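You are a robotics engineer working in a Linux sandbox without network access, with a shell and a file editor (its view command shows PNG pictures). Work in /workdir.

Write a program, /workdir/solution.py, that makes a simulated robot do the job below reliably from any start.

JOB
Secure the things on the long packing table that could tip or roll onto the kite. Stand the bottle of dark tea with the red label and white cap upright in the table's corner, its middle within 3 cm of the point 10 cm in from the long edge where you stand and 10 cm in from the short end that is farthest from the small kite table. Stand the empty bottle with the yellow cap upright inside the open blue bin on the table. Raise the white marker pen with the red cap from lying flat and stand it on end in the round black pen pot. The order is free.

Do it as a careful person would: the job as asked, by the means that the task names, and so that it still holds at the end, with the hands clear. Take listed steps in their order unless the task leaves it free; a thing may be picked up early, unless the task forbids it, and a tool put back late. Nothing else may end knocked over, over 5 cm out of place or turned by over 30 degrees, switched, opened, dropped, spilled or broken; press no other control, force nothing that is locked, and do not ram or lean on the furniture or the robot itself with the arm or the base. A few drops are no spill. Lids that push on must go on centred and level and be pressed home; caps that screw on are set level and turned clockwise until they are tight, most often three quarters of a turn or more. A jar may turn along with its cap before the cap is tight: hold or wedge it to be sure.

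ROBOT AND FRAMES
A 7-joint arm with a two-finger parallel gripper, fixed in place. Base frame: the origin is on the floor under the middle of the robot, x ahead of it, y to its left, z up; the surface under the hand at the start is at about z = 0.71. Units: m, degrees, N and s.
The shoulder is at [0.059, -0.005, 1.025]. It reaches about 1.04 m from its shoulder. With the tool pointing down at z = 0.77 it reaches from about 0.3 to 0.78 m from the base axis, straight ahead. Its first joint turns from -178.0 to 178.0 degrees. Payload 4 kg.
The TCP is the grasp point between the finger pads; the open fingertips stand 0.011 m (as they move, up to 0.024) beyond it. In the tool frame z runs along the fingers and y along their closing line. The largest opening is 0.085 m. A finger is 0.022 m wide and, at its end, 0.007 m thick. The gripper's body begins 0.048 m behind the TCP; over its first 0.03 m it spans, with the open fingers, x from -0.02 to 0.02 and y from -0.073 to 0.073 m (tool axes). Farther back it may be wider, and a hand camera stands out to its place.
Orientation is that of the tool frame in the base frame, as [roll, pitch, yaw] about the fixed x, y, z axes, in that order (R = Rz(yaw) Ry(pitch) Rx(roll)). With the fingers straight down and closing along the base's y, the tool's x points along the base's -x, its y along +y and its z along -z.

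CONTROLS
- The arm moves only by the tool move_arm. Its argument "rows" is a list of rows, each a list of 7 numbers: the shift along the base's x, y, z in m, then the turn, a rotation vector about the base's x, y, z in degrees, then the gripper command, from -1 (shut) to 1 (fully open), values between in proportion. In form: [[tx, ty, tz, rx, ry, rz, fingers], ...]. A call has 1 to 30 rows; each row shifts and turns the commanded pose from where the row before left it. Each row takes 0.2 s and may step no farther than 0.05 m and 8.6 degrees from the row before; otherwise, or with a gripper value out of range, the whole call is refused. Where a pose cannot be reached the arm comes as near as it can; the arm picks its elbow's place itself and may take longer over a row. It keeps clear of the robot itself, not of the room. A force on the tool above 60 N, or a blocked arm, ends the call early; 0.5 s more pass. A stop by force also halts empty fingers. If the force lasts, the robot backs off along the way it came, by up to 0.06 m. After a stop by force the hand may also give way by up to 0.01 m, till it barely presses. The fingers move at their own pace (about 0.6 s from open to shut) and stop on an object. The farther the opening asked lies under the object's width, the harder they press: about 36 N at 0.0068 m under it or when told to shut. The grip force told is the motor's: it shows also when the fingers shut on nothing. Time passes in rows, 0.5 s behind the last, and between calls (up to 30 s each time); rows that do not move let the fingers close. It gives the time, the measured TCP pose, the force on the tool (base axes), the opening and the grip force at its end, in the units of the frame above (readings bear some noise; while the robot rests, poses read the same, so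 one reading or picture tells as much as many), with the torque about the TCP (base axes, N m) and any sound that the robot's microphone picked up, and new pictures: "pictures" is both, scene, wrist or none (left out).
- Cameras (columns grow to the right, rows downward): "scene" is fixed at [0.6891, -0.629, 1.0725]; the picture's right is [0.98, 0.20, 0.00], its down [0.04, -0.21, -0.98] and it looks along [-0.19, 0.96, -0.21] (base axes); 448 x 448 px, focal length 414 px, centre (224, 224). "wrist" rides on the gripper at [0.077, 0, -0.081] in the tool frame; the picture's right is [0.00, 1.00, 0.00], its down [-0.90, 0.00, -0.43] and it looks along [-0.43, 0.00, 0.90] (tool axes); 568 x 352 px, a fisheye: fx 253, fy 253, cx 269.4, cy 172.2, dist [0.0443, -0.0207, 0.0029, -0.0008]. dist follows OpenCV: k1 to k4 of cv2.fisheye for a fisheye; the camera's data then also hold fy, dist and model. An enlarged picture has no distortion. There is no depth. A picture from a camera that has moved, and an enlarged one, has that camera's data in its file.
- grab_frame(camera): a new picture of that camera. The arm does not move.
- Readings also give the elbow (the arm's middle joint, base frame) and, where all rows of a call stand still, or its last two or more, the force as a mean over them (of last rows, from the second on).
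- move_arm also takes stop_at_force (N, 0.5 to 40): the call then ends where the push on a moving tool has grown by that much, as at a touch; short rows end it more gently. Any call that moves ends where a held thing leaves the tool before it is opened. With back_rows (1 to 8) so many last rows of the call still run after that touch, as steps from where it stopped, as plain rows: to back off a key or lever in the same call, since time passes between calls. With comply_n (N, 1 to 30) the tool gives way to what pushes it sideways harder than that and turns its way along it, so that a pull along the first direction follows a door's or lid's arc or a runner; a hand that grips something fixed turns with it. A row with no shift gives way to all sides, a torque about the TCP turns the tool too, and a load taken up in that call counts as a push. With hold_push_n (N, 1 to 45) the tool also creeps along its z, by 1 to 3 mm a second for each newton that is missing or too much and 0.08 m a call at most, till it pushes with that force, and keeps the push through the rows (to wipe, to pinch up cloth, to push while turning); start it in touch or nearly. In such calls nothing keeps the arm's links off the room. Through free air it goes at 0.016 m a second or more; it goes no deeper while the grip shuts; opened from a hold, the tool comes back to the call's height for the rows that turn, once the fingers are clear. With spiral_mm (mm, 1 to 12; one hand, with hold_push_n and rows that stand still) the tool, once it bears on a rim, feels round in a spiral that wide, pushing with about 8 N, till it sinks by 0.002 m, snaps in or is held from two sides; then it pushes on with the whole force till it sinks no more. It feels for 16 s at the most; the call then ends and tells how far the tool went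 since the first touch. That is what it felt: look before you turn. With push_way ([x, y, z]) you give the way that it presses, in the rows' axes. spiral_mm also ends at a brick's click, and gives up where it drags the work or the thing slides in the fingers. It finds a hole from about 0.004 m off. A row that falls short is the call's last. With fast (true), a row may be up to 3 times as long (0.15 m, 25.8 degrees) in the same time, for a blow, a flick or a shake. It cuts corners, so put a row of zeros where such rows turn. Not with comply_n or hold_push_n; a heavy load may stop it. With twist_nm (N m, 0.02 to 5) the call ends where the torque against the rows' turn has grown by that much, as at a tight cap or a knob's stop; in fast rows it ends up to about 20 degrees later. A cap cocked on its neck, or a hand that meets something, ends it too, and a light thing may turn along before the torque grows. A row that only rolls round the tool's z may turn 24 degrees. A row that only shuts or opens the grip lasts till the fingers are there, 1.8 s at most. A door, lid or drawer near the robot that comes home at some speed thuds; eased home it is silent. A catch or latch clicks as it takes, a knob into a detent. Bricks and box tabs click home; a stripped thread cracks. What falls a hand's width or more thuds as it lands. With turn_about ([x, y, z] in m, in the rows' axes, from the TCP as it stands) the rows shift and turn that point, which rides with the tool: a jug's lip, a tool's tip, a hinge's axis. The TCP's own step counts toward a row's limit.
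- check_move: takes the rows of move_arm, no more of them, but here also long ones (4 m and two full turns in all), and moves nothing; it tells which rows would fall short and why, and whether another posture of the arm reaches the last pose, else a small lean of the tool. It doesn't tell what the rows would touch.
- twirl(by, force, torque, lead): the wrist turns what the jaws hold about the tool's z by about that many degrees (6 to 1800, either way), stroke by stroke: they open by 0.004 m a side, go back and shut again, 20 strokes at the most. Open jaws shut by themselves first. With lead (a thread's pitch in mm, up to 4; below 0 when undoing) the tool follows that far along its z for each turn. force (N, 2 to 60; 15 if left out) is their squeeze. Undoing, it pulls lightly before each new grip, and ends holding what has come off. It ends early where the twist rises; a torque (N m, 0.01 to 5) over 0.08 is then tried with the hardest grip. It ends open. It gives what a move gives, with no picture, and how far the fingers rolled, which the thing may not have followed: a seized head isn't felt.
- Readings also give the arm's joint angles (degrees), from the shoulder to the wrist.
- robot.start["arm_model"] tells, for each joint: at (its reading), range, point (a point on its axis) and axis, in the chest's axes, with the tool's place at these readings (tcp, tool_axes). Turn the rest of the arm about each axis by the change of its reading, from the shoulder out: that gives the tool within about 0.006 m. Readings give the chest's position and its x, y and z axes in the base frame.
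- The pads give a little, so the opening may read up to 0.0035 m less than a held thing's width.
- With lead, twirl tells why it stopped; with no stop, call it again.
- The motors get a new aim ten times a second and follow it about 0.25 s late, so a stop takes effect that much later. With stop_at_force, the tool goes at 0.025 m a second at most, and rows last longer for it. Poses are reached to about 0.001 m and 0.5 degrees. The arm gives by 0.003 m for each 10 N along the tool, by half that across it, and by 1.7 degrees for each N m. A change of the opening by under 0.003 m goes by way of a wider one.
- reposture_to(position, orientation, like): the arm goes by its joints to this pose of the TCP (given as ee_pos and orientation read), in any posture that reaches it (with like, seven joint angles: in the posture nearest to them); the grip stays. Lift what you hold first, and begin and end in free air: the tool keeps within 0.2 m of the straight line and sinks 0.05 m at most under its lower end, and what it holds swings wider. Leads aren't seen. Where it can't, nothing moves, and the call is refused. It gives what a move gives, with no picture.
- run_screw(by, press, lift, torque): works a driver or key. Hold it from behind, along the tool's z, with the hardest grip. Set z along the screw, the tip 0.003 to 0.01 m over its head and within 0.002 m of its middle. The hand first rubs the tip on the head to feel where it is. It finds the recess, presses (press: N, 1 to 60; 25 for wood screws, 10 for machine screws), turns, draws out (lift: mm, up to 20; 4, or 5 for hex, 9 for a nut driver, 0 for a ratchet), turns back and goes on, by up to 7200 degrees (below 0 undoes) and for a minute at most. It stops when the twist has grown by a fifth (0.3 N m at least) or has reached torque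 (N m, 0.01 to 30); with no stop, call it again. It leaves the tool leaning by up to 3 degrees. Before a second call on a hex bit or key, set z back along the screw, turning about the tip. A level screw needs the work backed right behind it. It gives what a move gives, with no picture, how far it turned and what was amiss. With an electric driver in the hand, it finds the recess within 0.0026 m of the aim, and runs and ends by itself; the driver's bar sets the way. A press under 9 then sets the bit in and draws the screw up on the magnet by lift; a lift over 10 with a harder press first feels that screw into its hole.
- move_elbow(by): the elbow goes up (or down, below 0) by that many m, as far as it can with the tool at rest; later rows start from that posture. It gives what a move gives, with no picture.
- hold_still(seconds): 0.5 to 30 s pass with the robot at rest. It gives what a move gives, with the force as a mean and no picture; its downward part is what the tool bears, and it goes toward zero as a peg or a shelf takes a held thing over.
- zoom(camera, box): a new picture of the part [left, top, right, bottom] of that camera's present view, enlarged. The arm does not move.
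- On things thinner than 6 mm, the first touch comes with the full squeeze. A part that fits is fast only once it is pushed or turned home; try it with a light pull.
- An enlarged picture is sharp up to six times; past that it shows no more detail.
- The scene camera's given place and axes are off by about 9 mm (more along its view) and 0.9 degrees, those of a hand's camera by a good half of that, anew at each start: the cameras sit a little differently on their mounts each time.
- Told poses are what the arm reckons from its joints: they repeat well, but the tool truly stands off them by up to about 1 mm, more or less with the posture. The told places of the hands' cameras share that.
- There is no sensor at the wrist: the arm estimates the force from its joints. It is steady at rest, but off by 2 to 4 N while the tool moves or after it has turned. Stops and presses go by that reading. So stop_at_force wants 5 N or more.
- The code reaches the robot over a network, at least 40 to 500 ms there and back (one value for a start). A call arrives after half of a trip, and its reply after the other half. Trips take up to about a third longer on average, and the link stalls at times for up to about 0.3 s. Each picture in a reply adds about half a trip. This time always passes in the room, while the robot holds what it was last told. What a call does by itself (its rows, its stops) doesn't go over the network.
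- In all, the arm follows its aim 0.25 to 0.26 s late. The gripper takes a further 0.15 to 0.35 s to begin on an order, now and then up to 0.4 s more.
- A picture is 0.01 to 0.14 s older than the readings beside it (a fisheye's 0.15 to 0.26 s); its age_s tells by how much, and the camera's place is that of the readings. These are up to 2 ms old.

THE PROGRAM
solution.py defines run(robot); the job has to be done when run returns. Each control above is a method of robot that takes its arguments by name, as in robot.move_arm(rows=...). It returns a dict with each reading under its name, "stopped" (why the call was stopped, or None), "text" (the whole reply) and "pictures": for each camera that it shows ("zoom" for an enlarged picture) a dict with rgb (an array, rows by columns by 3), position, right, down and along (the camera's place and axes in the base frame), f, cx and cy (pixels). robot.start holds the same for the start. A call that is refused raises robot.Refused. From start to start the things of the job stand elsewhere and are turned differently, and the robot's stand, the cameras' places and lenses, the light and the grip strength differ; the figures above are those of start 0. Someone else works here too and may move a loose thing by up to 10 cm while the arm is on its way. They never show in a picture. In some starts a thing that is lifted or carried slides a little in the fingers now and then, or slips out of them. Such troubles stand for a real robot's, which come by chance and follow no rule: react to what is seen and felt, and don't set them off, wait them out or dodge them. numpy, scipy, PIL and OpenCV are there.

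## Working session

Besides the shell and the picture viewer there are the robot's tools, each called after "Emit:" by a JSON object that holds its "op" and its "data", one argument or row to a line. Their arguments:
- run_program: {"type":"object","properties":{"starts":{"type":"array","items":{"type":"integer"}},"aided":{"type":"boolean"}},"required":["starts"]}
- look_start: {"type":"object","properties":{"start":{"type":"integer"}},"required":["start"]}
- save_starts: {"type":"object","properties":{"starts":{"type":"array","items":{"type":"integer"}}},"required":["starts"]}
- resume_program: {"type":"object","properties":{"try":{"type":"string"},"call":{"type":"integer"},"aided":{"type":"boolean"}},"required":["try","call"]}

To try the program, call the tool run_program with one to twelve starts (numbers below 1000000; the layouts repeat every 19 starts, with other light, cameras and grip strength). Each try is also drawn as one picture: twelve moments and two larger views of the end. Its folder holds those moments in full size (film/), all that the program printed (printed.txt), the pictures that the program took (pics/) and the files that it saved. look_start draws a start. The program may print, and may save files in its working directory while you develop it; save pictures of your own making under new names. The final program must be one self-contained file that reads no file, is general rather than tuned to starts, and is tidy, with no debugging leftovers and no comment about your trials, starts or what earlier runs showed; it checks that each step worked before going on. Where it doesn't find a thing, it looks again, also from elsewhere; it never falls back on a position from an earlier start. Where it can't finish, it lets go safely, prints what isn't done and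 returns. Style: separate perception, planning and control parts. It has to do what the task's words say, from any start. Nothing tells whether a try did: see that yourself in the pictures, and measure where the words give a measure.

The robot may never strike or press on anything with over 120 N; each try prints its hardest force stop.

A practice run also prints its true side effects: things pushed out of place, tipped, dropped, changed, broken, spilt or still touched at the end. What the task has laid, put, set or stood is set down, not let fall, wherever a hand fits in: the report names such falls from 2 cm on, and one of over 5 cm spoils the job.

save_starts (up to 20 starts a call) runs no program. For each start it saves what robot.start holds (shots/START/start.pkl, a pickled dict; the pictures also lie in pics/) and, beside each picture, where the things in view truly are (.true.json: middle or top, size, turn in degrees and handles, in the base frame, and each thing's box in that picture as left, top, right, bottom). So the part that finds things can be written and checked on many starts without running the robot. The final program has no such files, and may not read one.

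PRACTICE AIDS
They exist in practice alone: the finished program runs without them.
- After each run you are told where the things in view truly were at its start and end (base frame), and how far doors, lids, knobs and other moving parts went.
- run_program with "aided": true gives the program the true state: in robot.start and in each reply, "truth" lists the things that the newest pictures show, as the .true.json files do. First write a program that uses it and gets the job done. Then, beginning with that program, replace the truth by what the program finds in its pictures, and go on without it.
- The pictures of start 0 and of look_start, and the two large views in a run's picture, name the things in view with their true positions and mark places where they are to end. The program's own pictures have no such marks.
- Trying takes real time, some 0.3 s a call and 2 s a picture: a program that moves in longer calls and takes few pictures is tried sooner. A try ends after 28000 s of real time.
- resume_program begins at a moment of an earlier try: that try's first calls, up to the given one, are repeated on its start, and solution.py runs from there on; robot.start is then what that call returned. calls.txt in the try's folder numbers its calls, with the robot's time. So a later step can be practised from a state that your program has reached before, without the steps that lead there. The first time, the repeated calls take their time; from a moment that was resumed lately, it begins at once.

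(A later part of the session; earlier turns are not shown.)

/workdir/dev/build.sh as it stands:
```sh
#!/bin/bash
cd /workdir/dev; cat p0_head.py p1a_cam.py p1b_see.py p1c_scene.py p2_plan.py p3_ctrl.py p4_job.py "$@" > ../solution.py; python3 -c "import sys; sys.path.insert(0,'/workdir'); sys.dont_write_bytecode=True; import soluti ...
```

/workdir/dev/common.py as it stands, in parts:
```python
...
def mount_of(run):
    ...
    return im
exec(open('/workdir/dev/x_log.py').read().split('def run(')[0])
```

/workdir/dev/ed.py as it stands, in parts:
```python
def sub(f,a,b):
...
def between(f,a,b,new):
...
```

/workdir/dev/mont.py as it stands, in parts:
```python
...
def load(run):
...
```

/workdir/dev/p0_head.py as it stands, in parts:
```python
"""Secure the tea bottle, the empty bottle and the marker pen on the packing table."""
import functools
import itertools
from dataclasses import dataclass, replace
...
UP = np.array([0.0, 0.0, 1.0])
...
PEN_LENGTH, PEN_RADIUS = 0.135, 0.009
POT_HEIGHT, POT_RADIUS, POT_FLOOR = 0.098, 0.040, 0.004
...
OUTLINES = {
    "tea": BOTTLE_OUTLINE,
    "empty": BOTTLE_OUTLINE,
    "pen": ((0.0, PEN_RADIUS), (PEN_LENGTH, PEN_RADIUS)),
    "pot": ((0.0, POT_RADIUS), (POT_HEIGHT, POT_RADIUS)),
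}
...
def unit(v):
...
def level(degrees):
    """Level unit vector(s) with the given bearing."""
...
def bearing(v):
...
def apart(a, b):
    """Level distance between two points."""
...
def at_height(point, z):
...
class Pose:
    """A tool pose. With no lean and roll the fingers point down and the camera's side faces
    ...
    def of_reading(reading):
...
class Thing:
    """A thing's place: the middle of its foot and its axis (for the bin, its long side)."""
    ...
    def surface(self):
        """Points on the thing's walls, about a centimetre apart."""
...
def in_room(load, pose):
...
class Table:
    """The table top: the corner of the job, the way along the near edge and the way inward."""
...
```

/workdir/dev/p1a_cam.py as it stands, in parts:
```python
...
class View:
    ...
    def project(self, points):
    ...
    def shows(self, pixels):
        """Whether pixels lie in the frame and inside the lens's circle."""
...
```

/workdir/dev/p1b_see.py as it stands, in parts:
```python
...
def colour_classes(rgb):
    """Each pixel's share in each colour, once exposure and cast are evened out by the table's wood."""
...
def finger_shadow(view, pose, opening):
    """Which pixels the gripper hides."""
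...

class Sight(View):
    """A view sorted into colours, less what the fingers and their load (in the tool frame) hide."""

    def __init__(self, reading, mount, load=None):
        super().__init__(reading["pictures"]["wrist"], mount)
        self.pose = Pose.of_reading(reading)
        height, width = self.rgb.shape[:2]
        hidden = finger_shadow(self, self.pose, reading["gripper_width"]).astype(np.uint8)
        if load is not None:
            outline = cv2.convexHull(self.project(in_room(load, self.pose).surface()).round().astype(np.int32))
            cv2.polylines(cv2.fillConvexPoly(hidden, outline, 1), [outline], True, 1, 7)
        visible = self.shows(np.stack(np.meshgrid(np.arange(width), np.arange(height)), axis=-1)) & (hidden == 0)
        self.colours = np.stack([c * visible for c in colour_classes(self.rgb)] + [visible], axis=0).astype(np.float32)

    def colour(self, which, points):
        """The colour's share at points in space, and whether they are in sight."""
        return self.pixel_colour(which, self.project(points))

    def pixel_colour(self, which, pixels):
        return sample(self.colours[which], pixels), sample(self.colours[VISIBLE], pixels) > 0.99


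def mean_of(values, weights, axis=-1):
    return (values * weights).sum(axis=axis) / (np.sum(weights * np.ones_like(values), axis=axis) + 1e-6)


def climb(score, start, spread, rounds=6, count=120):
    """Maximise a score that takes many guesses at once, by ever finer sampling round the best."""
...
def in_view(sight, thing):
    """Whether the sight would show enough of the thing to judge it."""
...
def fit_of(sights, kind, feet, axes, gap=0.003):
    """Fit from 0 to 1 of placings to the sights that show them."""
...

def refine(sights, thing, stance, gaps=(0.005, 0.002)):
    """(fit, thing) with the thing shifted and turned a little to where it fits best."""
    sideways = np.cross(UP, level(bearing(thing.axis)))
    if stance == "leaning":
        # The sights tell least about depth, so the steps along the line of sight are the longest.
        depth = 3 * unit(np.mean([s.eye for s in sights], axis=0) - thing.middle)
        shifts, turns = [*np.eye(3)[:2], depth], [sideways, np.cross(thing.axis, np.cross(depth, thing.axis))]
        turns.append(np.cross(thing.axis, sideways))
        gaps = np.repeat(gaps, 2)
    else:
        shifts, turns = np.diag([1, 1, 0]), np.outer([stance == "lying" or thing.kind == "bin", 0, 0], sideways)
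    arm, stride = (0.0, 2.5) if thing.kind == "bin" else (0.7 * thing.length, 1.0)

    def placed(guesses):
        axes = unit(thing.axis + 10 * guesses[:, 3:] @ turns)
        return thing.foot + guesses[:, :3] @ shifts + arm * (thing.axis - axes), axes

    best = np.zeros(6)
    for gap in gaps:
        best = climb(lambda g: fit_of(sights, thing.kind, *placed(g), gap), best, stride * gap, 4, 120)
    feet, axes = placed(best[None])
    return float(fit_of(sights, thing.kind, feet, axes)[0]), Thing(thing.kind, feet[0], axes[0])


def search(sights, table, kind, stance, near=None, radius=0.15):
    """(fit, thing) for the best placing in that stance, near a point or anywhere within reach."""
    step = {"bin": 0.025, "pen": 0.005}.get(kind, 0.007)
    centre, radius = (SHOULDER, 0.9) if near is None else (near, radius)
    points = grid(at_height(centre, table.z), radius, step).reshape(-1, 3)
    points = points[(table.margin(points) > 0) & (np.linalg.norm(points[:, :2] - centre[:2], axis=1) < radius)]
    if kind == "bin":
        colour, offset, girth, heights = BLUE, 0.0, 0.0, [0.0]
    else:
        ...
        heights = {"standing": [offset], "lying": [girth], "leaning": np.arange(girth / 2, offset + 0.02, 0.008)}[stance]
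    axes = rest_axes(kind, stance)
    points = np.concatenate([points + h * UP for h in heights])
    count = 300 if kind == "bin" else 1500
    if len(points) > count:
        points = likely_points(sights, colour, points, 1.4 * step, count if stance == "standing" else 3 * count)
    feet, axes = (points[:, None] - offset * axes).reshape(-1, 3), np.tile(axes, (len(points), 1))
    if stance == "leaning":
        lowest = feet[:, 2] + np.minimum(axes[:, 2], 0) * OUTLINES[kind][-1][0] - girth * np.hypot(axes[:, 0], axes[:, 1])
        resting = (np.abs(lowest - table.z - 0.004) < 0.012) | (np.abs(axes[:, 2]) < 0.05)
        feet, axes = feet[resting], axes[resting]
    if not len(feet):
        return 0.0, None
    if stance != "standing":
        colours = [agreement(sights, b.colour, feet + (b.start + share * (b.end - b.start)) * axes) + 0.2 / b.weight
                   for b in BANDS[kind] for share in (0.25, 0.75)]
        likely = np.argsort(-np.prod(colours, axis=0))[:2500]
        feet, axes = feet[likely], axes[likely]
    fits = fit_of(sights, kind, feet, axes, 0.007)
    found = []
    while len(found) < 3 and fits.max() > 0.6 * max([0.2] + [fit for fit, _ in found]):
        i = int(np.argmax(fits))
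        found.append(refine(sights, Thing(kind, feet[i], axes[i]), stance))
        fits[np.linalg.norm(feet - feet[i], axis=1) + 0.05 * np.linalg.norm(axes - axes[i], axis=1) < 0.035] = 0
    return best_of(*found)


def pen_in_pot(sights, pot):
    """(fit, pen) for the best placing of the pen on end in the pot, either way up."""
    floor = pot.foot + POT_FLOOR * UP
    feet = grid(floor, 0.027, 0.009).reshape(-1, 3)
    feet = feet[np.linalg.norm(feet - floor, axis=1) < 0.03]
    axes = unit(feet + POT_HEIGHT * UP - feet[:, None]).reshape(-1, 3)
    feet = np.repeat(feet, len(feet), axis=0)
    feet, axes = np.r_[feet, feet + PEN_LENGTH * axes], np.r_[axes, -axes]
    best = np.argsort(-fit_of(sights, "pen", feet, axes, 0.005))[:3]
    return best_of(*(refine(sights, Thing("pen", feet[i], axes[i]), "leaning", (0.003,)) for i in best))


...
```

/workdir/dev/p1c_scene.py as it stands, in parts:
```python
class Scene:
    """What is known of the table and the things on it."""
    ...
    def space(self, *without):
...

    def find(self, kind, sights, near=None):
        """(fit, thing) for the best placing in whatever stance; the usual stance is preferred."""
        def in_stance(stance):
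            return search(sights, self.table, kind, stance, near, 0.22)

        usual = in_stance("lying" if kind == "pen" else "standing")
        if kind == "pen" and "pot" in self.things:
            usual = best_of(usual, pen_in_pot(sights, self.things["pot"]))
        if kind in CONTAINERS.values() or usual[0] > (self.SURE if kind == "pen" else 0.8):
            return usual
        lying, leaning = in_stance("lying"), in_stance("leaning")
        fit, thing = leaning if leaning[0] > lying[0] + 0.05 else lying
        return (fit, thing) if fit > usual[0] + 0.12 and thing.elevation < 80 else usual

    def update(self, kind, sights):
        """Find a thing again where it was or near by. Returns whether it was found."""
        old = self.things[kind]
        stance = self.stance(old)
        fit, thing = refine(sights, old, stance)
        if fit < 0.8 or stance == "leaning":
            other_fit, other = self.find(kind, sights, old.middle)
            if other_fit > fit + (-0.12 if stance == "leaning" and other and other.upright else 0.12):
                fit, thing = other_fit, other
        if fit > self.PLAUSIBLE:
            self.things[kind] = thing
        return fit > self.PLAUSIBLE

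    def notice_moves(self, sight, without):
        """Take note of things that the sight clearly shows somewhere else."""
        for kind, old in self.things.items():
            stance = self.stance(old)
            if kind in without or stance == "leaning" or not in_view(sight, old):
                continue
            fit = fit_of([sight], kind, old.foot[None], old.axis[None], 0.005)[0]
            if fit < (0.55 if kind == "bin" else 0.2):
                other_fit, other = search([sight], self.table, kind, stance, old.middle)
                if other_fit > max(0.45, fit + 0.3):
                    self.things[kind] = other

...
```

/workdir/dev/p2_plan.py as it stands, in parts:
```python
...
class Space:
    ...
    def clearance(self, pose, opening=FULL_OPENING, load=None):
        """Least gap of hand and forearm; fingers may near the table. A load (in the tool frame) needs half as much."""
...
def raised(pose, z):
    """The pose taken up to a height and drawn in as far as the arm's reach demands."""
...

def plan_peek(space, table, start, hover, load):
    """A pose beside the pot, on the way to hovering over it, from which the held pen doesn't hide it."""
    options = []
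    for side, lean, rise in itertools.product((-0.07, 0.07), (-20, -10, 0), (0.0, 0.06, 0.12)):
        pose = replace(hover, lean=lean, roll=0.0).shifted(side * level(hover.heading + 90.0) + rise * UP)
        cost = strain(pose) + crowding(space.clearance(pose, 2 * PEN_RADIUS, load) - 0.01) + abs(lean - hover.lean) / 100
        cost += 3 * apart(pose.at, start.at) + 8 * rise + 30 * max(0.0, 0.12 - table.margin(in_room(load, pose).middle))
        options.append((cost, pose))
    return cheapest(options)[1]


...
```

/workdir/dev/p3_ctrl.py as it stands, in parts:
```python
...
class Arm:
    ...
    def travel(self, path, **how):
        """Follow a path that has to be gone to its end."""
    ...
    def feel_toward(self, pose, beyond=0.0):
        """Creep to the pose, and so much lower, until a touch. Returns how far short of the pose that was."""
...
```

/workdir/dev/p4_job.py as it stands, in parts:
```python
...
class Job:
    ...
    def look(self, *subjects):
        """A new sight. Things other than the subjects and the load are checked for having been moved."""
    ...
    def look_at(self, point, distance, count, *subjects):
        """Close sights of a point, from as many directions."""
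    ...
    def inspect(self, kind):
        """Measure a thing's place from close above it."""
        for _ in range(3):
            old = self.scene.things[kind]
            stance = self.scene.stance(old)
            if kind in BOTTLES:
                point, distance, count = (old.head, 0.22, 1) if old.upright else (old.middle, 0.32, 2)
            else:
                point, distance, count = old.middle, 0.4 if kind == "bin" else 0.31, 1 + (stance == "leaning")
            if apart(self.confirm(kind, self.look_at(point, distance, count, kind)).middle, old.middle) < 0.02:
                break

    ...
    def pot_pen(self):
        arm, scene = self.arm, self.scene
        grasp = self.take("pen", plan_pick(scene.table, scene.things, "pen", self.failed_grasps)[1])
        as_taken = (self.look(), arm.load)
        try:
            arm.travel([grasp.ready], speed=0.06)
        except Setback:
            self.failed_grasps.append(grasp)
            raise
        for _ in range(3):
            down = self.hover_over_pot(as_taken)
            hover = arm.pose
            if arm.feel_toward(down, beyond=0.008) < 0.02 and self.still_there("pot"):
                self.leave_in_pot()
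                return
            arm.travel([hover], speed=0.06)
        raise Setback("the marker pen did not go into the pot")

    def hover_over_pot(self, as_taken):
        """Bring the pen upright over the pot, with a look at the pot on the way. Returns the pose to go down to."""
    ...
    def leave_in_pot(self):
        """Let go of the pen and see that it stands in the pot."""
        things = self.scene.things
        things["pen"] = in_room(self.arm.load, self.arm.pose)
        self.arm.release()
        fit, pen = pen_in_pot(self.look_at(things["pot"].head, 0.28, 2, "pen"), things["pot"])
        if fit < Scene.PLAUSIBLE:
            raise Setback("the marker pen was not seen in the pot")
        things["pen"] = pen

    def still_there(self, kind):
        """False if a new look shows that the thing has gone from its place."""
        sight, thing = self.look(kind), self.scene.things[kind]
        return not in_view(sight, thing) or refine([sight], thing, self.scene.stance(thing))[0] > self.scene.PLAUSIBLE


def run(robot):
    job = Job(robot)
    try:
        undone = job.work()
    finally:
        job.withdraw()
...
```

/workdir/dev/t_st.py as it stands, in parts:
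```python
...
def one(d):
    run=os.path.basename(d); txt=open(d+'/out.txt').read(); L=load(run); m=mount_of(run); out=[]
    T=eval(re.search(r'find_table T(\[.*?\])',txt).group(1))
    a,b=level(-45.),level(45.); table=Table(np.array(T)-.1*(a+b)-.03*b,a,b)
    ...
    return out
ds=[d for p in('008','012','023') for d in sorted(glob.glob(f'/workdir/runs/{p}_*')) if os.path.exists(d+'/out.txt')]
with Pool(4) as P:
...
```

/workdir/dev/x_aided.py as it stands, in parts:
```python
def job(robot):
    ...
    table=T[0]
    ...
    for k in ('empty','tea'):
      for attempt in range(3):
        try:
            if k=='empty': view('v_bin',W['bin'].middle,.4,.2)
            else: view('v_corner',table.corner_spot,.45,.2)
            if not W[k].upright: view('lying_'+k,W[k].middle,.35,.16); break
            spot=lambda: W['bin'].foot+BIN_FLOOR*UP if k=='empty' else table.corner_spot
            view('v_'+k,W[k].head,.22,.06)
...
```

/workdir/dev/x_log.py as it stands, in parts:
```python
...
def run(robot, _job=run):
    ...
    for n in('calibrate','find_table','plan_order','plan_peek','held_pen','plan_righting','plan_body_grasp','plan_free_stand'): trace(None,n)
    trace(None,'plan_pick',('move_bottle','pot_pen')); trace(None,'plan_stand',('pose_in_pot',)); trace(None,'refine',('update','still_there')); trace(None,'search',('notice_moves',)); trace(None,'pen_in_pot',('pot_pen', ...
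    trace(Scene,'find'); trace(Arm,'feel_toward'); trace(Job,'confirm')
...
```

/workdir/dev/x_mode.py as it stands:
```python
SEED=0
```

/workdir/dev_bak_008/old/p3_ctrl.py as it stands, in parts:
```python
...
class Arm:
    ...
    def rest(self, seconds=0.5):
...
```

```bash
cd /workdir/runs && for s in 3 5 14; do echo == $s; sed -n '/SABOTAGE shift pot/,$p' 023_start$s/out.txt | grep -v "tea\|empty\|bin\|plan_stand" | cut -c1-170 | head -34; done
```

```text
== 3
   SABOTAGE shift pot [ 0.052 -0.     0.   ]
   [call 60 pot_pen.feel_toward t 151.7 stopped in row 18: the force on the tool chan  [0.309, 0.3955, 0.8319] 0.0168 [0.6, 0.0, 1.4] ]
60 t152 pot_pen>feel_toward -0.003
61 t153 still_there>refine standing (0.393 pot@[0.28, 0.404, 0.759])
65 t161 notice_moves>search pot standing (0.592 pot@[0.239, 0.405, 0.759])
67 t165 leave_in_pot>pen_in_pot (0.503 pen@[0.288, 0.409, 0.787]/b116e-85)
67 t165 next_step>plan_order (pen)
69 t169 update>refine standing (0.701 pot@[0.239, 0.405, 0.759])
69 t169 update>find pot (0.701 pot@[0.239, 0.405, 0.759])
69 t169 inspect>confirm pot pot@[0.239, 0.405, 0.759]
73 t174 update>refine leaning (0.545 pen@[0.289, 0.406, 0.803]/b155e-87)
73 t174 update>find pen (0.549 pen@[0.287, 0.406, 0.788]/b178e-85)
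73 t174 inspect>confirm pen pen@[0.289, 0.406, 0.803]/b155e-87
73 t174 pot_pen>plan_pick pen (0.628 GP[0.281, 0.409, 0.861]/t94l-47r0 pen@[0.239, 0.405, 0.782])
77 t188 take>feel_toward 0.001
80 t193 hover_over_pot>plan_peek P[0.239, 0.476, 0.956]/t102l-20r0
82 t196 check_held_pen>held_pen (0.905 pen@[0.035, 0.0, 0.046]/b180e-41)
82 t196 update>refine standing (0.390 pot@[0.234, 0.394, 0.759])
82 t196 update>find pot (0.802 pot@[0.215, 0.406, 0.759])
82 t196 hover_over_pot>confirm pot pot@[0.215, 0.406, 0.759]
84 t200 check_held_pen>held_pen (0.992 pen@[0.036, 0.0, 0.045]/b180e-41)
   [call 86 pot_pen.feel_toward t 203.7 stopped in row 3: the force on the tool chang  [0.204, 0.4078, 0.9556] 0.0168 [-0.7, 0.0, 2.3] ]
86 t204 pot_pen>feel_toward 0.117
87 t205 hover_over_pot>plan_peek P[0.211, 0.477, 0.957]/t102l-20r0
89 t208 check_held_pen>held_pen (0.880 pen@[0.035, 0.0, 0.045]/b180e-41)
89 t208 update>refine standing (0.282 pot@[0.222, 0.401, 0.759])
89 t208 update>find pot (0.770 pot@[0.236, 0.363, 0.759])
89 t208 hover_over_pot>confirm pot pot@[0.236, 0.363, 0.759]
   [call 90 pot_pen.hover_over_pot.go_to.travel t 211.2  thud, thud [0.2253, 0.3655, 0.9563] 0.0168 [-0.8, -0.3, 1.2] ]
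91 t212 check_held_pen>held_pen (0.990 pen@[0.037, 0.0, 0.045]/b180e-39)
   [call 94 pot_pen.feel_toward t 221.6 stopped in row 12: the force on the tool chan  [0.2249, 0.3661, 0.8596] 0.0168 [-1.8, -0.6, 0.3] ]
   [call 95 pot_pen.feel_toward t 223.0 stopped in row 3: the force on the tool chang  [0.2254, 0.3657, 0.8594] 0.0168 [1.2, 0.8, 0.4] ]
95 t223 pot_pen>feel_toward 0.021
96 t226 hover_over_pot>plan_peek P[0.238, 0.434, 0.956]/t101l-20r0
== 5
   SABOTAGE shift pot [ 0.052 -0.     0.   ]
   [call 67 pot_pen.feel_toward t 162.8 stopped in row 18: the force on the tool chan  [0.3134, 0.3255, 0.8387] 0.0168 [-2.5, -2.3, 1.1] ]
67 t163 pot_pen>feel_toward -0.001
68 t164 still_there>refine standing (0.323 pot@[0.309, 0.316, 0.759])
72 t171 notice_moves>search pot standing (0.674 pot@[0.272, 0.311, 0.759])
74 t174 leave_in_pot>pen_in_pot (0.086 pen@[0.268, 0.312, 0.793]/b-153e48)
Looking again, since the marker pen was not seen in the pot.
83 t196 survey>find pot (0.503 pot@[0.273, 0.312, 0.759])
83 t196 survey>find pen (0.325 pen@[0.294, 0.298, 0.779]/b25e64)
87 t215 seek>find pen (0.229 pen@[0.282, 0.313, 0.79]/b-0e49)
91 t222 seek>find pen (0.571 pen@[0.319, 0.311, 0.796]/b-166e-85)
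93 t226 update>refine standing (0.636 pot@[0.273, 0.311, 0.759])
93 t226 update>find pot (0.637 pot@[0.273, 0.311, 0.759])
93 t226 inspect>confirm pot pot@[0.273, 0.311, 0.759]
97 t231 update>refine leaning (0.571 pen@[0.321, 0.313, 0.8]/b167e-87)
97 t231 update>find pen (0.596 pen@[0.321, 0.313, 0.794]/b163e-88)
97 t231 inspect>confirm pen pen@[0.321, 0.313, 0.8]/b167e-87
97 t231 pot_pen>plan_pick pen (1.155 GP[0.309, 0.316, 0.856]/t115l-57r0 pen@[0.273, 0.311, 0.781])
101 t244 take>feel_toward 0.001
104 t248 hover_over_pot>plan_peek P[0.282, 0.382, 0.954]/t101l-20r0
106 t251 check_held_pen>held_pen (0.848 pen@[0.04, 0.0, 0.041]/b180e-31)
106 t251 update>refine standing (0.806 pot@[0.245, 0.312, 0.759])
106 t251 hover_over_pot>confirm pot pot@[0.245, 0.312, 0.759]
108 t255 check_held_pen>held_pen (0.858 pen@[0.04, 0.0, 0.04]/b180e-30)
   [call 111 pot_pen.feel_toward t 263.6 stopped in row 12: the force on the tool chan  [0.2312, 0.3154, 0.8589] 0.0168 [0.2, -1.2, -0.7] ]
   [call 112 pot_pen.feel_toward t 264.7 stopped in row 3: the force on the tool chang  [0.2304, 0.316, 0.8589] 0.0168 [0.8, -1.1, 0.8] ]
112 t265 pot_pen>feel_toward 0.023
113 t267 hover_over_pot>plan_peek P[0.25, 0.383, 0.954]/t101l-20r0
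115 t270 check_held_pen>held_pen (0.831 pen@[0.04, 0.0, 0.04]/b180e-30)
115 t270 update>refine standing (0.822 pot@[0.242, 0.317, 0.759])
115 t270 hover_over_pot>confirm pot pot@[0.242, 0.317, 0.759]
117 t274 check_held_pen>held_pen (0.861 pen@[0.041, 0.0, 0.04]/b180e-30)
   [call 119 pot_pen.feel_toward t 276.7 stopped in row 4: the force on the tool chang  [0.2285, 0.3208, 0.9508] 0.0168 [0.1, -0.8, 0.7] ]
   [call 120 pot_pen.feel_toward t 277.9 stopped in row 3: the force on the tool chang  [0.228, 0.3207, 0.9507] 0.0168 [1.9, -0.8, 0.7] ]
== 14
   SABOTAGE shift pot [ 0.022 -0.047  0.   ]
60 t151 pot_pen>feel_toward -0.006
61 t152 still_there>refine standing (0.376 pot@[0.448, 0.335, 0.759])
65 t161 notice_moves>search pot standing (0.706 pot@[0.447, 0.365, 0.759])
67 t165 leave_in_pot>pen_in_pot (0.429 pen@[0.464, 0.326, 0.755]/b122e-84)
67 t165 next_step>plan_order (pen)
69 t169 update>refine standing (0.724 pot@[0.447, 0.366, 0.759])
69 t169 update>find pot (0.724 pot@[0.447, 0.366, 0.759])
69 t169 inspect>confirm pot pot@[0.447, 0.366, 0.759]
73 t175 update>refine leaning (0.497 pen@[0.465, 0.324, 0.762]/b130e-86)
73 t175 update>find pen (0.465 pen@[0.464, 0.323, 0.766]/b146e-86)
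73 t175 inspect>confirm pen pen@[0.465, 0.324, 0.762]/b130e-86
73 t175 pot_pen>plan_pick pen (inf None pen@[0.447, 0.366, 0.781])
Looking again, since the hand found no room to grasp the marker pen.
83 t204 survey>find pot (0.518 pot@[0.447, 0.367, 0.759])
83 t204 survey>find pen (0.222 pen@[0.175, 0.731, 0.719]/b-131e0)
87 t224 seek>find pen (0.532 pen@[0.188, 0.553, 0.728]/b102e57)
87 t224 next_step>plan_order (pen)
89 t231 update>refine standing (0.775 pot@[0.446, 0.367, 0.759])
89 t231 update>find pot (0.776 pot@[0.446, 0.367, 0.759])
89 t231 inspect>confirm pot pot@[0.446, 0.367, 0.759]
93 t238 update>refine leaning (0.068 pen@[0.197, 0.576, 0.734])
93 t238 update>find pen (0.346 pen@[0.191, 0.688, 0.775]/b111e-32)
93 t238 inspect>confirm pen pen@[0.191, 0.688, 0.775]/b111e-32
97 t249 update>refine leaning (0.057 pen@[0.174, 0.693, 0.809]/b100e-32)
97 t249 update>find pen (0.358 pen@[0.182, 0.616, 0.786]/b66e68)
97 t249 inspect>confirm pen pen@[0.182, 0.616, 0.786]/b66e68
101 t258 update>refine leaning (0.097 pen@[0.175, 0.622, 0.795]/b56e66)
101 t258 update>find pen (0.314 pen@[0.167, 0.598, 0.761]/b-32e66)
101 t258 inspect>confirm pen pen@[0.167, 0.598, 0.761]/b-32e66
101 t258 pot_pen>plan_pick pen (inf None pen@[0.446, 0.367, 0.781])
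Looking again, since the hand found no room to grasp the marker pen.
111 t285 survey>find pot (0.524 pot@[0.447, 0.367, 0.759])
111 t285 survey>find pen (0.220 pen@[0.172, 0.732, 0.719]/b-119e0)
```

```bash
cd /workdir && cp -r dev dev_bak_023 && cd dev && cat p1a_cam.py | sed -n 1,70p && python3 - <<'E'
from ed import *
f='p1b_see.py'
between(f,'class Sight(View):','    def colour(self','''class Sight(View):
    """A view sorted into colours, less what the fingers and their load (in the tool frame) hide."""

    def __init__(self, reading, mount, load=None):
        super().__init__(reading["pictures"]["wrist"], mount)
        self.pose = Pose.of_reading(reading)
        height, width = self.rgb.shape[:2]
        visible = self.shows(np.stack(np.meshgrid(np.arange(width), np.arange(height)), axis=-1))
        visible &= ~finger_shadow(self, self.pose, reading["gripper_width"])
        if load is not None:
            visible &= ~self.covered_by(in_room(load, self.pose))
        self.colours = np.stack([c * visible for c in colour_classes(self.rgb)] + [visible], axis=0).astype(np.float32)

    def covered_by(self, thing):
        """Which pixels the thing takes up, with a small border."""
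        outline = cv2.convexHull(self.project(thing.surface()).round().astype(np.int32))
        mask = cv2.fillConvexPoly(np.zeros(self.rgb.shape[:2], np.uint8), outline, 1)
        return cv2.polylines(mask, [outline], True, 1, 7) > 0

    def without(self, thing):
        """The same sight with the thing blanked out."""
        sight = copy.copy(self)
        sight.colours = self.colours * ~self.covered_by(thing)
        return sight

''')
between(f,'def refine(','def search(','''def lowest_points(kind, feet, axes):
    """The height at which each placing of a round thing would rest."""
    length, girth = OUTLINES[kind][-1][0], OUTLINES[kind][0][1]
    return feet[:, 2] + np.minimum(axes[:, 2], 0) * length - girth * np.hypot(axes[:, 0], axes[:, 1])


def refine(sights, table, thing, stance, gaps=(0.005, 0.002)):
    """(fit, thing) with the thing shifted and turned a little to where it fits best."""
    sideways = np.cross(UP, level(bearing(thing.axis)))
    depth = unit(np.mean([s.eye for s in sights], axis=0) - thing.middle)
    if stance == "leaning":
        # The sights tell least about depth, so the steps along the line of sight are the longest.
        shifts = [*np.eye(3)[:2], 3 * depth]
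        turns = [sideways, np.cross(thing.axis, np.cross(3 * depth, thing.axis)), np.cross(thing.axis, sideways)]
        gaps = np.repeat(gaps, 2)
    else:
        shifts, turns = np.diag([1, 1, 0]), np.outer([stance == "lying" or thing.kind == "bin", 0, 0], sideways)
    arm, stride = (0.0, 2.5) if thing.kind == "bin" else (0.7 * thing.length, 1.0)
    on_its_end = thing.kind == "pen" and abs(thing.elevation) > 25

    def placed(guesses):
        axes = unit(thing.axis + 10 * guesses[:, 3:] @ turns)
        feet = thing.foot + guesses[:, :3] @ shifts + arm * (thing.axis - axes)
        if on_its_end:
            feet += np.outer(table.z + POT_FLOOR / 2 - lowest_points("pen", feet, axes), depth / depth[2])
        return feet, axes

    best = np.zeros(6)
    for gap in gaps:
        best = climb(lambda g: fit_of(sights, thing.kind, *placed(g), gap), best, stride * gap, 4, 120)
    feet, axes = placed(best[None])
    return float(fit_of(sights, thing.kind, feet, axes)[0]), Thing(thing.kind, feet[0], axes[0])


''')
sub(f,'''        lowest = feet[:, 2] + np.minimum(axes[:, 2], 0) * OUTLINES[kind][-1][0] - girth * np.hypot(axes[:, 0], axes[:, 1])
        resting = (np.abs(lowest - table.z - 0.004) < 0.012) | (np.abs(axes[:, 2]) < 0.05)
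''','''        resting = (np.abs(lowest_points(kind, feet, axes) - table.z - 0.004) < 0.012) | (np.abs(axes[:, 2]) < 0.05)
''')
sub(f,'found.append(refine(sights, Thing(kind','found.append(refine(sights, table, Thing(kind')
sub(f,'def pen_in_pot(sights, pot):','def pen_in_pot(sights, table, pot):')
sub(f,'(refine(sights, Thing("pen"','(refine(sights, table, Thing("pen"')
sub('p0_head.py','import functools\n','import copy\nimport functools\n')
f='p1c_scene.py'
sub(f,'''        def in_stance(stance):
            return search(sights, self.table, kind, stance, near, 0.22)
''','''        def in_stance(stance):
            return search(self.unmistakable(kind, sights), self.table, kind, stance, near, 0.22)
''')
sub(f,'''    def find(self, kind''','''    def unmistakable(self, kind, sights):
        """The sights without what could be taken for the thing: the tea bottle has the pen's colours."""
        return [s.without(self.things["tea"]) for s in sights] if kind == "pen" and "tea" in self.things else sights

    def find(self, kind''')
sub(f,'pen_in_pot(sights, self.things','pen_in_pot(sights, self.table, self.things')
sub(f,'refine(sights, old, stance)','refine(sights, self.table, old, stance)')
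sub(f,'search([sight], self.table, kind, stance, old.middle)','search(self.unmistakable(kind, [sight]), self.table, kind, stance, old.middle)')
f='p2_plan.py'
sub(f,'def plan_peek(','''def plan_lift(space, start, load):
    """Poses that lift the pen from the start until it is clear of whatever it lay or leaned against."""
    path = [start]
    while len(path) < 7 and space.clearance(path[-1], 2 * PEN_RADIUS, load) < 0.02:
        path.append(raised(path[-1], path[-1].at[2] + 0.02))
    return path


def plan_peek(''')
f='p4_job.py'
sub(f,'''            arm.travel([grasp.ready], speed=0.06)
        except''','''            arm.travel(plan_lift(scene.space("pen"), grasp.ready, arm.load), speed=0.06)
        except''')
sub(f,'''        for _ in range(3):
            down = self.hover_over_pot(as_taken)
            hover = arm.pose
            if arm.feel_toward(down, beyond=0.008) < 0.02 and self.still_there("pot"):
''','''        for attempt in range(3):
            before = scene.things["pot"]
            down = self.hover_over_pot(as_taken)
            hover, seen_twice = arm.pose, attempt > 0 and apart(before.foot, scene.things["pot"].foot) < 0.01
            if arm.feel_toward(down, beyond=0.008) < 0.02 and (seen_twice or not self.pot_has_gone()):
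''')
between(f,'    def still_there','\n\ndef run(','''    def pot_has_gone(self):
        """Whether a new look shows that the pot is not round the lowered pen."""
        sight, pot = self.look("pot"), self.scene.things["pot"]
        fit, seen = refine([sight], self.scene.table, pot, "standing")
        return in_view(sight, pot) and (fit < Scene.SURE or apart(seen.foot, pot.foot) > 0.016)
''')
sub(f,'pen_in_pot(self.look_at(things["pot"].head, 0.28, 2, "pen"), things["pot"])','pen_in_pot(self.look_at(things["pot"].head, 0.28, 2, "pen"), self.scene.table, things["pot"])')
sub('x_log.py',"('update','still_there')","('update','pot_has_gone')")
E
grep -n "refine(\|pen_in_pot(" p*.py | cut -c1-140; ./build.sh x_log.py x_shift.py x_mode.py
```

```text
# ======================================================================================
# Perception
# ======================================================================================

class View:
    """A picture from the hand camera. `mount` (turn, shift) corrects the camera's told place."""

    def __init__(self, picture, mount):
        self.rgb = np.asarray(picture["rgb"])
        self.focal = np.array([picture["f"], picture.get("fy", picture["f"])])
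        self.centre = np.array([picture["cx"], picture["cy"]]) - 0.5
        self.dist = picture.get("dist")
        self.told_axes = np.column_stack([picture["right"], picture["down"], picture["along"]])
        self.told_eye = np.array(picture["position"], float)
        self.remount(mount)

    def remount(self, mount):
        self.axes = self.told_axes @ Rotation.from_rotvec(mount[:3]).as_matrix()
        self.eye = self.told_eye + self.told_axes @ mount[3:]

    def _radius(self, angle):
        if self.dist is None:
            return np.tan(np.minimum(angle, 1.5))
        return angle * np.polyval([*self.dist[::-1], 1.0], np.minimum(angle, 1.5) ** 2)

    def project(self, points):
        local = (points - self.eye) @ self.axes
        off = np.linalg.norm(local[..., :2], axis=-1, keepdims=True) + 1e-12
        return self.centre + self.focal * local[..., :2] / off * self._radius(np.arctan2(off, local[..., 2:]))

    def rays(self, pixels):
        flat = (pixels - self.centre) / self.focal
        off = np.linalg.norm(flat, axis=-1, keepdims=True) + 1e-12
        table = np.linspace(0, 1.5, 600)
        angle = np.interp(off, self._radius(table), table)
        return np.concatenate([np.sin(angle) * flat / off, np.cos(angle)], axis=-1) @ self.axes.T

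    def on_level(self, pixels, z):
        """Where the pixels' rays meet the level plane at height z."""
        rays = self.rays(pixels)
        return self.eye + rays * (z - self.eye[2]) / np.minimum(rays[..., 2:], -1e-3)

    def shows(self, pixels):
        """Whether pixels lie in the frame and inside the lens's circle."""
        inside = np.all((pixels > 1) & (pixels < np.array(self.rgb.shape[1::-1]) - 2), axis=-1)
        return inside & ((self.dist is None) | (np.linalg.norm((pixels - self.centre) / self.focal, axis=-1) < 1.12))


def zoom_box(view, point, radius):
    """The part of a view that shows so much round a point."""
    half = min(130.0, view.focal[0] * radius / np.linalg.norm(point - view.eye))
    size = np.array(view.rgb.shape[1::-1])
    middle = np.clip(view.project(point), 0, size)
    return np.clip([middle - half, middle + half], 0, size).astype(int).ravel().tolist()


def sample(image, pixels):
    """Interpolated values of an image at an array of pixels."""
    flat = pixels.reshape(-1, 2).astype(np.float32)
    block = np.resize(flat, (len(flat) // 1024 + 1, 1024, 2))
    values = cv2.remap(image, block, None, cv2.INTER_LINEAR, borderMode=cv2.BORDER_REPLICATE)
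    return values.reshape(-1, *image.shape[2:])[:len(flat)].reshape(*pixels.shape[:-1], *image.shape[2:])


def grid(centre, half, step):
    """A square, level array of points."""
    marks = np.arange(-half, half + step / 2, step)
    x, y = np.meshgrid(marks, marks)
    return centre + np.stack([x, y, np.zeros_like(x)], axis=-1)
p1b_see.py:276:def refine(sights, table, thing, stance, gaps=(0.005, 0.002)):
p1b_see.py:336:        found.append(refine(sights, table, Thing(kind, feet[i], axes[i]), stance))
p1b_see.py:341:def pen_in_pot(sights, table, pot):
p1b_see.py:350:    return best_of(*(refine(sights, table, Thing("pen", feet[i], axes[i]), "leaning", (0.003,)) for i in best))
p1c_scene.py:31:            usual = best_of(usual, pen_in_pot(sights, self.table, self.things["pot"]))
p1c_scene.py:42:        fit, thing = refine(sights, self.table, old, stance)
p4_job.py:314:        fit, pen = pen_in_pot(self.look_at(things["pot"].head, 0.28, 2, "pen"), self.scene.table, things["pot"])
p4_job.py:322:        fit, seen = refine([sight], self.scene.table, pot, "standing")
ok 3.13.1
```

```bash
cd /workdir/dev && cat > t_pp.py <<'E'
from common import *
from common import _fmt
import re
from multiprocessing import Pool
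def one(d):
    run=os.path.basename(d); txt=open(d+'/out.txt').read(); L=load(run); m=mount_of(run)
    T=eval(re.search(r'find_table T(\[.*?\])',txt).group(1))
    a,b=level(-45.),level(45.); table=Table(np.array(T)-.1*(a+b),a,b)
    def last(kind,i):
        v=[(int(x),np.array(eval(y))) for x,y in re.findall(r'(?m)^(\d+) t\d+ \w+>(?:confirm|find) '+kind+r' .*?@(\[.*?\])',txt)]
        return Thing(kind,at_height([p for j,p in v if j<=i][-1],table.z),UP)
    pics=[i for i,(tag,name,kw,r) in enumerate(L) if 'wrist' in r.get('pictures',{})]
    out=run[4:]
    for i,who,f,p in re.findall(r'(?m)^(\d+) t\d+ (survey>find pen|leave_in_pot>pen_in_pot|pot_pen>pen_in_pot) \((\S+) pen@(\[.*?\])',txt):
        i=int(i); n=4 if 'survey' in who else 2
        S=[Sight(L[j][3],m) for j in [j for j in pics if j<=i][-n:]]
        sc=Scene(table); sc.things={k:last(k,i) for k in('tea','pot')}
        g,t=sc.find('pen',S) if n==4 else pen_in_pot(S,table,sc.things['pot'])
        out+=f" |{who[0]} {f[:4]}>{g:.2f} d{apart(t.middle,np.array(eval(p)))*100:.1f}"
    return out
ds=[d for p in('008','012') for d in sorted(glob.glob(f'/workdir/runs/{p}_*')) if os.path.exists(d+'/out.txt')]
with Pool(4) as P:
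    for o in P.map(one,ds): print(o)
E
python3 t_pp.py
```

```text
start21 |s 0.76>0.76 d0.0 |s 0.76>0.77 d0.0 |s 0.77>0.77 d0.0 |s 0.77>0.77 d0.0 |s 0.73>0.74 d0.0 |s 0.74>0.74 d0.1 |p 0.62>0.63 d0.1 |s 0.39>0.39 d0.1
start22 |s 0.75>0.76 d0.0 |p 0.74>0.73 d0.1 |s 0.69>0.69 d0.1
start23 |s 0.72>0.73 d0.1 |p 0.71>0.71 d0.1 |s 0.65>0.66 d0.0
start24 |s 0.69>0.76 d0.1 |p 0.68>0.65 d0.1 |s 0.70>0.70 d0.0
start25 |s 0.75>0.75 d0.0 |p 0.72>0.72 d0.1 |s 0.56>0.55 d0.2
start26 |s 0.71>0.71 d0.0 |s 0.70>0.71 d0.0 |p 0.70>0.68 d0.1 |s 0.60>0.60 d0.0
start27 |s 0.62>0.63 d0.1 |s 0.41>0.39 d0.2
start28 |s 0.74>0.74 d0.0 |s 0.76>0.76 d0.0 |s 0.75>0.76 d0.0 |s 0.73>0.73 d0.1 |p 0.74>0.73 d0.1 |s 0.58>0.58 d0.0
start29 |s 0.65>0.65 d0.0 |p 0.73>0.73 d0.0 |s 0.58>0.58 d0.1
start30 |s 0.68>0.68 d0.1 |p 0.60>0.61 d0.1 |s 0.31>0.30 d0.2
start31 |s 0.73>0.74 d0.0 |s 0.73>0.74 d0.1 |s 0.71>0.71 d0.0 |s 0.70>0.70 d0.1
start32 |s 0.70>0.70 d0.0 |p 0.60>0.60 d0.1 |s 0.53>0.52 d0.1
start38 |s 0.68>0.68 d0.1 |l 0.67>0.67 d0.0 |s 0.56>0.53 d0.2
start39 |s 0.71>0.71 d0.0 |l 0.69>0.69 d0.1 |s 0.59>0.60 d0.0
start40 |s 0.73>0.74 d0.1 |l 0.61>0.62 d0.1 |s 0.35>0.35 d0.1
start41 |s 0.75>0.75 d0.1 |l 0.75>0.73 d0.1 |s 0.72>0.71 d0.1
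start42 |s 0.75>0.76 d0.1 |l 0.65>0.65 d0.0 |s 0.57>0.58 d0.1
start43 |s 0.70>0.78 d0.0 |l 0.56>0.50 d0.1 |s 0.75>0.75 d0.0 |s 0.75>0.75 d0.1
start44 |s 0.74>0.75 d0.0 |l 0.73>0.73 d0.0 |s 0.51>0.50 d0.6
start45 |s 0.74>0.74 d0.0 |l 0.66>0.67 d0.1 |s 0.61>0.57 d0.1
start46 |s 0.61>0.62 d0.0 |s 0.51>0.49 d0.1
start47 |s 0.75>0.75 d0.0 |s 0.71>0.71 d0.0 |l 0.74>0.73 d0.0 |s 0.54>0.55 d0.0
start48 |s 0.71>0.72 d0.0 |l 0.74>0.73 d0.1 |s 0.62>0.63 d0.0
start49 |s 0.65>0.65 d0.0 |l 0.61>0.61 d0.1 |s 0.34>0.34 d0.1
```

Emit:
{"op": "run_program", "data": {
  "starts": [3,5,14,16,13],
  "aided": true
}}

```text
start 3: the program ran to its end; ended at 212 s after 85 calls; force stops 0; side effects: none; picture: runs/024_start3/film.png
truly, at the start (base frame, m): empty bottle middle [0.308, 0.554, 0.823], turned 67.0 degrees; packing table front top [0.643, 0.134, 0.71], turned -45.0 degrees; empty bottle middle [0.532, 0.322, 0.823], turned 116.0 degrees; parts bin top [0.704, 0.149, 0.714], turned -44.0 degrees; marker pen middle [0.641, 0.432, 0.719], turned -37.0 degrees; pen pot middle [0.238, 0.405, 0.759], turned -59.0 degrees; lid middle [0.532, 0.322, 0.932], turned 116.0 degrees
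truly, at the end (base frame, m): empty bottle middle [0.162, 0.571, 0.823], turned 82.0 degrees; packing table front top [0.643, 0.134, 0.71], turned -45.0 degrees; empty bottle middle [0.713, 0.205, 0.827], turned 99.0 degrees; marker pen middle [0.238, 0.404, 0.781], turned 150.0 degrees; pen pot middle [0.238, 0.405, 0.759], turned -59.0 degrees; lid middle [0.162, 0.571, 0.932], turned 82.0 degrees
Both bottles and the pen stand in their places.

start 5: the program ran to its end; ended at 191 s after 85 calls; force stops 0; side effects: none; picture: runs/024_start5/film.png
truly, at the start (base frame, m): empty bottle middle [0.461, 0.42, 0.823], turned 85.0 degrees; packing table front top [0.679, 0.029, 0.71], turned -45.0 degrees; empty bottle middle [0.497, 0.185, 0.823], turned -14.0 degrees; marker pen middle [0.556, 0.369, 0.719], turned 70.0 degrees; pen pot middle [0.273, 0.311, 0.759], turned 56.0 degrees; lid middle [0.497, 0.185, 0.932], turned -14.0 degrees; lid middle [0.461, 0.42, 0.932], turned 85.0 degrees
truly, at the end (base frame, m): empty bottle middle [0.2, 0.465, 0.823], turned 111.0 degrees; empty bottle middle [0.738, 0.108, 0.827], turned -21.0 degrees; parts bin top [0.752, 0.094, 0.714], turned -99.0 degrees; marker pen middle [0.273, 0.313, 0.781], turned -53.0 degrees; pen pot middle [0.273, 0.311, 0.759], turned 56.0 degrees; lid middle [0.2, 0.465, 0.932], turned 111.0 degrees
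Both bottles and the pen stand in their places.

start 14: the program ran to its end; ended at 583 s after 223 calls; force stops 0; side effects: empty bottle broken; parts bin was pushed out of place; picture: runs/024_start14/film.png
truly, at the start (base frame, m): empty bottle middle [0.294, 0.467, 0.823], turned -37.0 degrees; packing table front top [0.679, 0.17, 0.71], turned -45.0 degrees; empty bottle middle [0.595, 0.369, 0.823], turned -173.0 degrees; parts bin top [0.731, 0.044, 0.714], turned 53.0 degrees; marker pen middle [0.533, 0.586, 0.719], turned 142.0 degrees; pen pot middle [0.448, 0.365, 0.759], turned -53.0 degrees; lid middle [0.595, 0.369, 0.932], turned -173.0 degrees; lid middle [0.294, 0.467, 0.932], turned -37.0 degrees
truly, at the end (base frame, m): empty bottle middle [0.198, 0.606, 0.823], turned -23.0 degrees; packing table front top [0.679, 0.17, 0.71], turned -45.0 degrees; empty bottle middle [0.772, 0.102, 0.827], turned 86.0 degrees; marker pen middle [0.448, 0.363, 0.781], turned 117.0 degrees; pen pot middle [0.448, 0.365, 0.759], turned -53.0 degrees; lid middle [0.198, 0.606, 0.932], turned -23.0 degrees
Looking again, since the hand met something on its way to the empty bottle.
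Looking again, since the hand met something on its way to the empty bottle.
Looking again, since the hand met something on its way to the empty bottle.
Looking again, since the empty bottle is no longer between the fingers.
Both bottles and the pen stand in their places.

start 16: the program ran to its end; ended at 312 s after 120 calls; force stops 0; side effects: none; picture: runs/024_start16/film.png
truly, at the start (base frame, m): empty bottle middle [0.36, 0.328, 0.823], turned -155.0 degrees; packing table front top [0.714, 0.064, 0.71], turned -45.0 degrees; empty bottle middle [0.537, 0.193, 0.823], turned -163.0 degrees; parts bin top [0.712, 0.024, 0.714], turned -109.0 degrees; marker pen middle [0.596, 0.41, 0.719], turned 42.0 degrees; pen pot middle [0.425, 0.46, 0.759], turned -28.0 degrees; lid middle [0.537, 0.193, 0.932], turned -163.0 degrees; lid middle [0.36, 0.328, 0.932], turned -155.0 degrees; bin marked CLIPS middle [0.712, 0.024, 0.772], turned -109.0 degrees
truly, at the end (base frame, m): empty bottle middle [0.232, 0.501, 0.823], turned -132.0 degrees; empty bottle middle [0.703, 0.079, 0.827], turned -176.0 degrees; parts bin top [0.731, 0.046, 0.714], turned -115.0 degrees; marker pen middle [0.446, 0.415, 0.777], turned -46.0 degrees; pen pot middle [0.425, 0.46, 0.759], turned -28.0 degrees; lid middle [0.703, 0.079, 0.936], turned -176.0 degrees; lid middle [0.232, 0.501, 0.932], turned -132.0 degrees
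Looking again, since the marker pen is no longer between the fingers.
Both bottles and the pen stand in their places.

start 13: the program ran to its end; ended at 322 s after 125 calls; force stops 0; side effects: parts bin was pushed out of place; picture: runs/024_start13/film.png
truly, at the start (base frame, m): empty bottle middle [0.504, 0.144, 0.823], turned 79.0 degrees; packing table front top [0.679, 0.099, 0.71], turned -45.0 degrees; empty bottle middle [0.462, 0.273, 0.823], turned -129.0 degrees; marker pen middle [0.476, 0.482, 0.719], turned 5.0 degrees; pen pot middle [0.308, 0.436, 0.759], turned -69.0 degrees; lid middle [0.504, 0.144, 0.932], turned 79.0 degrees; lid middle [0.462, 0.273, 0.932], turned -129.0 degrees; bin marked CLIPS middle [0.739, 0.107, 0.772], turned 31.0 degrees
truly, at the end (base frame, m): empty bottle middle [0.197, 0.536, 0.823], turned 136.0 degrees; empty bottle middle [0.715, 0.181, 0.827], turned -152.0 degrees; parts bin top [0.697, 0.177, 0.714], turned 30.0 degrees; marker pen middle [0.306, 0.443, 0.781], turned 37.0 degrees; pen pot middle [0.306, 0.445, 0.759], turned -67.0 degrees; lid middle [0.197, 0.536, 0.932], turned 136.0 degrees
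Looking again, since the marker pen was not seen in the pot.
Both bottles and the pen stand in their places.
```

```bash
cd /workdir/runs && sed -n '/SABOTAGE shift pot/,$p' 024_start16/out.txt | grep -v "plan_stand" | cut -c1-150 | grep "pen\|pot" | head -30; echo ==14; sed -n '/SABOTAGE shift bin/,$p' 024_start14/out.txt | grep -v "tea\|pen\|pot\|plan_stand\|update>" | cut -c1-190 | head -50
```

```text
   SABOTAGE shift pot [ 0.022 -0.047  0.   ]
   [call 65 pot_pen.feel_toward t 176.0 stopped in row 18: the force on the tool chan  [0.4312, 0.427, 0.8283] 0.0167 [1.5, -1.5, 0.5] ]
65 t176 pot_pen>feel_toward -0.003
66 t177 pot_has_gone>refine standing (0.176 pot@[0.447, 0.41, 0.759])
70 t187 notice_moves>search pot standing (0.745 pot@[0.425, 0.46, 0.759])
72 t191 leave_in_pot>pen_in_pot (0.552 pen@[0.435, 0.445, 0.776]/b-73e63)
95 t245 survey>find pot (0.494 pot@[0.425, 0.46, 0.759])
95 t245 survey>find pen (0.282 pen@[0.44, 0.433, 0.779]/b-76e72)
99 t263 seek>find pen (0.189 pen@[0.474, 0.404, 0.719]/b162e0)
103 t271 seek>find pen (0.196 pen@[0.472, 0.402, 0.719]/b157e0)
107 t279 seek>find pen (0.158 pen@[0.47, 0.402, 0.719]/b-34e0)
111 t288 seek>find pen (0.398 pen@[0.532, 0.401, 0.719]/b-8e0)
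115 t298 seek>find pen (0.035 pen@[0.441, 0.483, 0.776]/b-39e-63)
119 t308 seek>find pen (0.518 pen@[0.429, 0.446, 0.776]/b-67e62)
Both bottles and the pen stand in their places.
==14
   SABOTAGE shift bin [0.008 0.053 0.   ]
   [call 40 move_bottle._lower2.lower.feel_toward t 103.2 stopped in row 11: the force on the tool chan  [0.7306, 0.1025, 0.9433] 0.0308 [0.8, 0.6, 1.1] ]
40 t103 lower>feel_toward -0.001
43 t108 notice_moves>search bin standing (0.642 bin@[0.773, 0.106, 0.772]/b137e0)
43 t108 move_bottle>confirm empty empty@[0.749, 0.11, 0.798]/b169e33
45 t112 inspect>confirm bin bin@[0.784, 0.096, 0.772]/b136e0
49 t119 notice_moves>search bin standing (0.533 bin@[0.784, 0.095, 0.772]/b136e0)
49 t119 inspect>confirm empty empty@[0.75, 0.111, 0.797]/b171e31
49 t119 right_bottle>plan_righting None
49 t119 hoist_bottle>plan_body_grasp GP[0.764, 0.115, 0.801]/t127l-15r0
   [call 52 right_bottle.hoist_bottle._take2.take.feel_toward t 132.2 stopped in row 8: the force on the tool chang  [0.7527, 0.1264, 0.8619] 0.0804 [0.0, -0.5, 0.1] ]
   [call 53 right_bottle.hoist_bottle._take2.take.feel_toward t 133.8 stopped in row 4: the force on the tool chang  [0.7525, 0.126, 0.8598] 0.0804 [0.9, -0.1, 0.6] ]
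53 t134 take>feel_toward 0.061
Looking again, since the hand met something on its way to the empty bottle.
64 t163 survey>find bin (0.619 bin@[0.78, 0.096, 0.772]/b136e0)
64 t163 survey>find empty (0.769 empty@[0.747, 0.111, 0.798]/b169e31)
66 t175 inspect>confirm bin bin@[0.782, 0.096, 0.772]/b136e0
70 t182 notice_moves>search bin standing (0.534 bin@[0.783, 0.094, 0.772]/b135e0)
70 t182 inspect>confirm empty empty@[0.749, 0.112, 0.798]/b170e31
70 t182 right_bottle>plan_righting None
70 t182 hoist_bottle>plan_body_grasp GP[0.762, 0.115, 0.802]/t127l-15r0
72 t192 notice_moves>search bin standing (0.590 bin@[0.792, 0.092, 0.772]/b140e0)
   [call 73 right_bottle.hoist_bottle._take2.take.feel_toward t 195.9 stopped in row 9: the force on the tool chang  [0.751, 0.1246, 0.8585] 0.0804 [0.7, -1.0, 1.7] ]
   [call 74 right_bottle.hoist_bottle._take2.take.feel_toward t 197.5 stopped in row 4: the force on the tool chang  [0.7516, 0.1254, 0.8575] 0.0804 [-0.2, 0.0, -0.4] ]
74 t198 take>feel_toward 0.057
Looking again, since the hand met something on its way to the empty bottle.
85 t226 survey>find bin (0.618 bin@[0.778, 0.098, 0.772]/b135e0)
85 t226 survey>find empty (0.776 empty@[0.744, 0.114, 0.799]/b169e31)
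92 t248 take>feel_toward 0.001
120 t314 inspect>confirm bin bin@[0.78, 0.097, 0.772]/b136e0
124 t321 notice_moves>search bin standing (0.537 bin@[0.78, 0.097, 0.772]/b135e0)
124 t321 inspect>confirm empty empty@[0.746, 0.113, 0.797]/b170e31
124 t321 right_bottle>plan_righting None
124 t321 hoist_bottle>plan_body_grasp GP[0.76, 0.117, 0.801]/t126l-15r0
126 t332 notice_moves>search bin standing (0.593 bin@[0.789, 0.093, 0.772]/b139e0)
   [call 127 right_bottle.hoist_bottle._take2.take.feel_toward t 334.9 stopped in row 8: the force on the tool chang  [0.7488, 0.127, 0.8594] 0.0804 [0.9, -2.0, 0.8] ]
   [call 128 right_bottle.hoist_bottle._take2.take.feel_toward t 336.5 stopped in row 4: the force on the tool chang  [0.7498, 0.1266, 0.8575] 0.0804 [1.1, 1.3, 0.6] ]
128 t336 take>feel_toward 0.058
Looking again, since the hand met something on its way to the empty bottle.
138 t364 survey>find bin (0.617 bin@[0.777, 0.099, 0.772]/b136e0)
138 t364 survey>find empty (0.786 empty@[0.742, 0.116, 0.799]/b169e31)
140 t376 inspect>confirm bin bin@[0.777, 0.1, 0.772]/b135e0
144 t382 notice_moves>search bin standing (0.535 bin@[0.777, 0.098, 0.772]/b134e0)
144 t382 inspect>confirm empty empty@[0.744, 0.116, 0.797]/b169e32
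144 t382 right_bottle>plan_righting None
144 t382 hoist_bottle>plan_body_grasp GP[0.76, 0.117, 0.798]/t126l0r0
   [call 147 right_bottle.hoist_bottle._take2.take.feel_toward t 396.3 stopped in row 13: the force on the tool chan  [0.7595, 0.1172, 0.839] 0.0804 [-0.2, -1.0, -1.8] ]
   [call 148 right_bottle.hoist_bottle._take2.take.feel_toward t 399.6 stopped in row 13: the force on the tool chan  [0.759, 0.1174, 0.8027] 0.0804 [0.3, 0.0, 1.9] ]
   [call 149 right_bottle.hoist_bottle._take2.take.feel_toward t 401.4 stopped in row 5: the force on the tool chang  [0.76, 0.1178, 0.8012] 0.0804 [0.3, 1.6, -0.5] ]
149 t401 take>feel_toward 0.003
```

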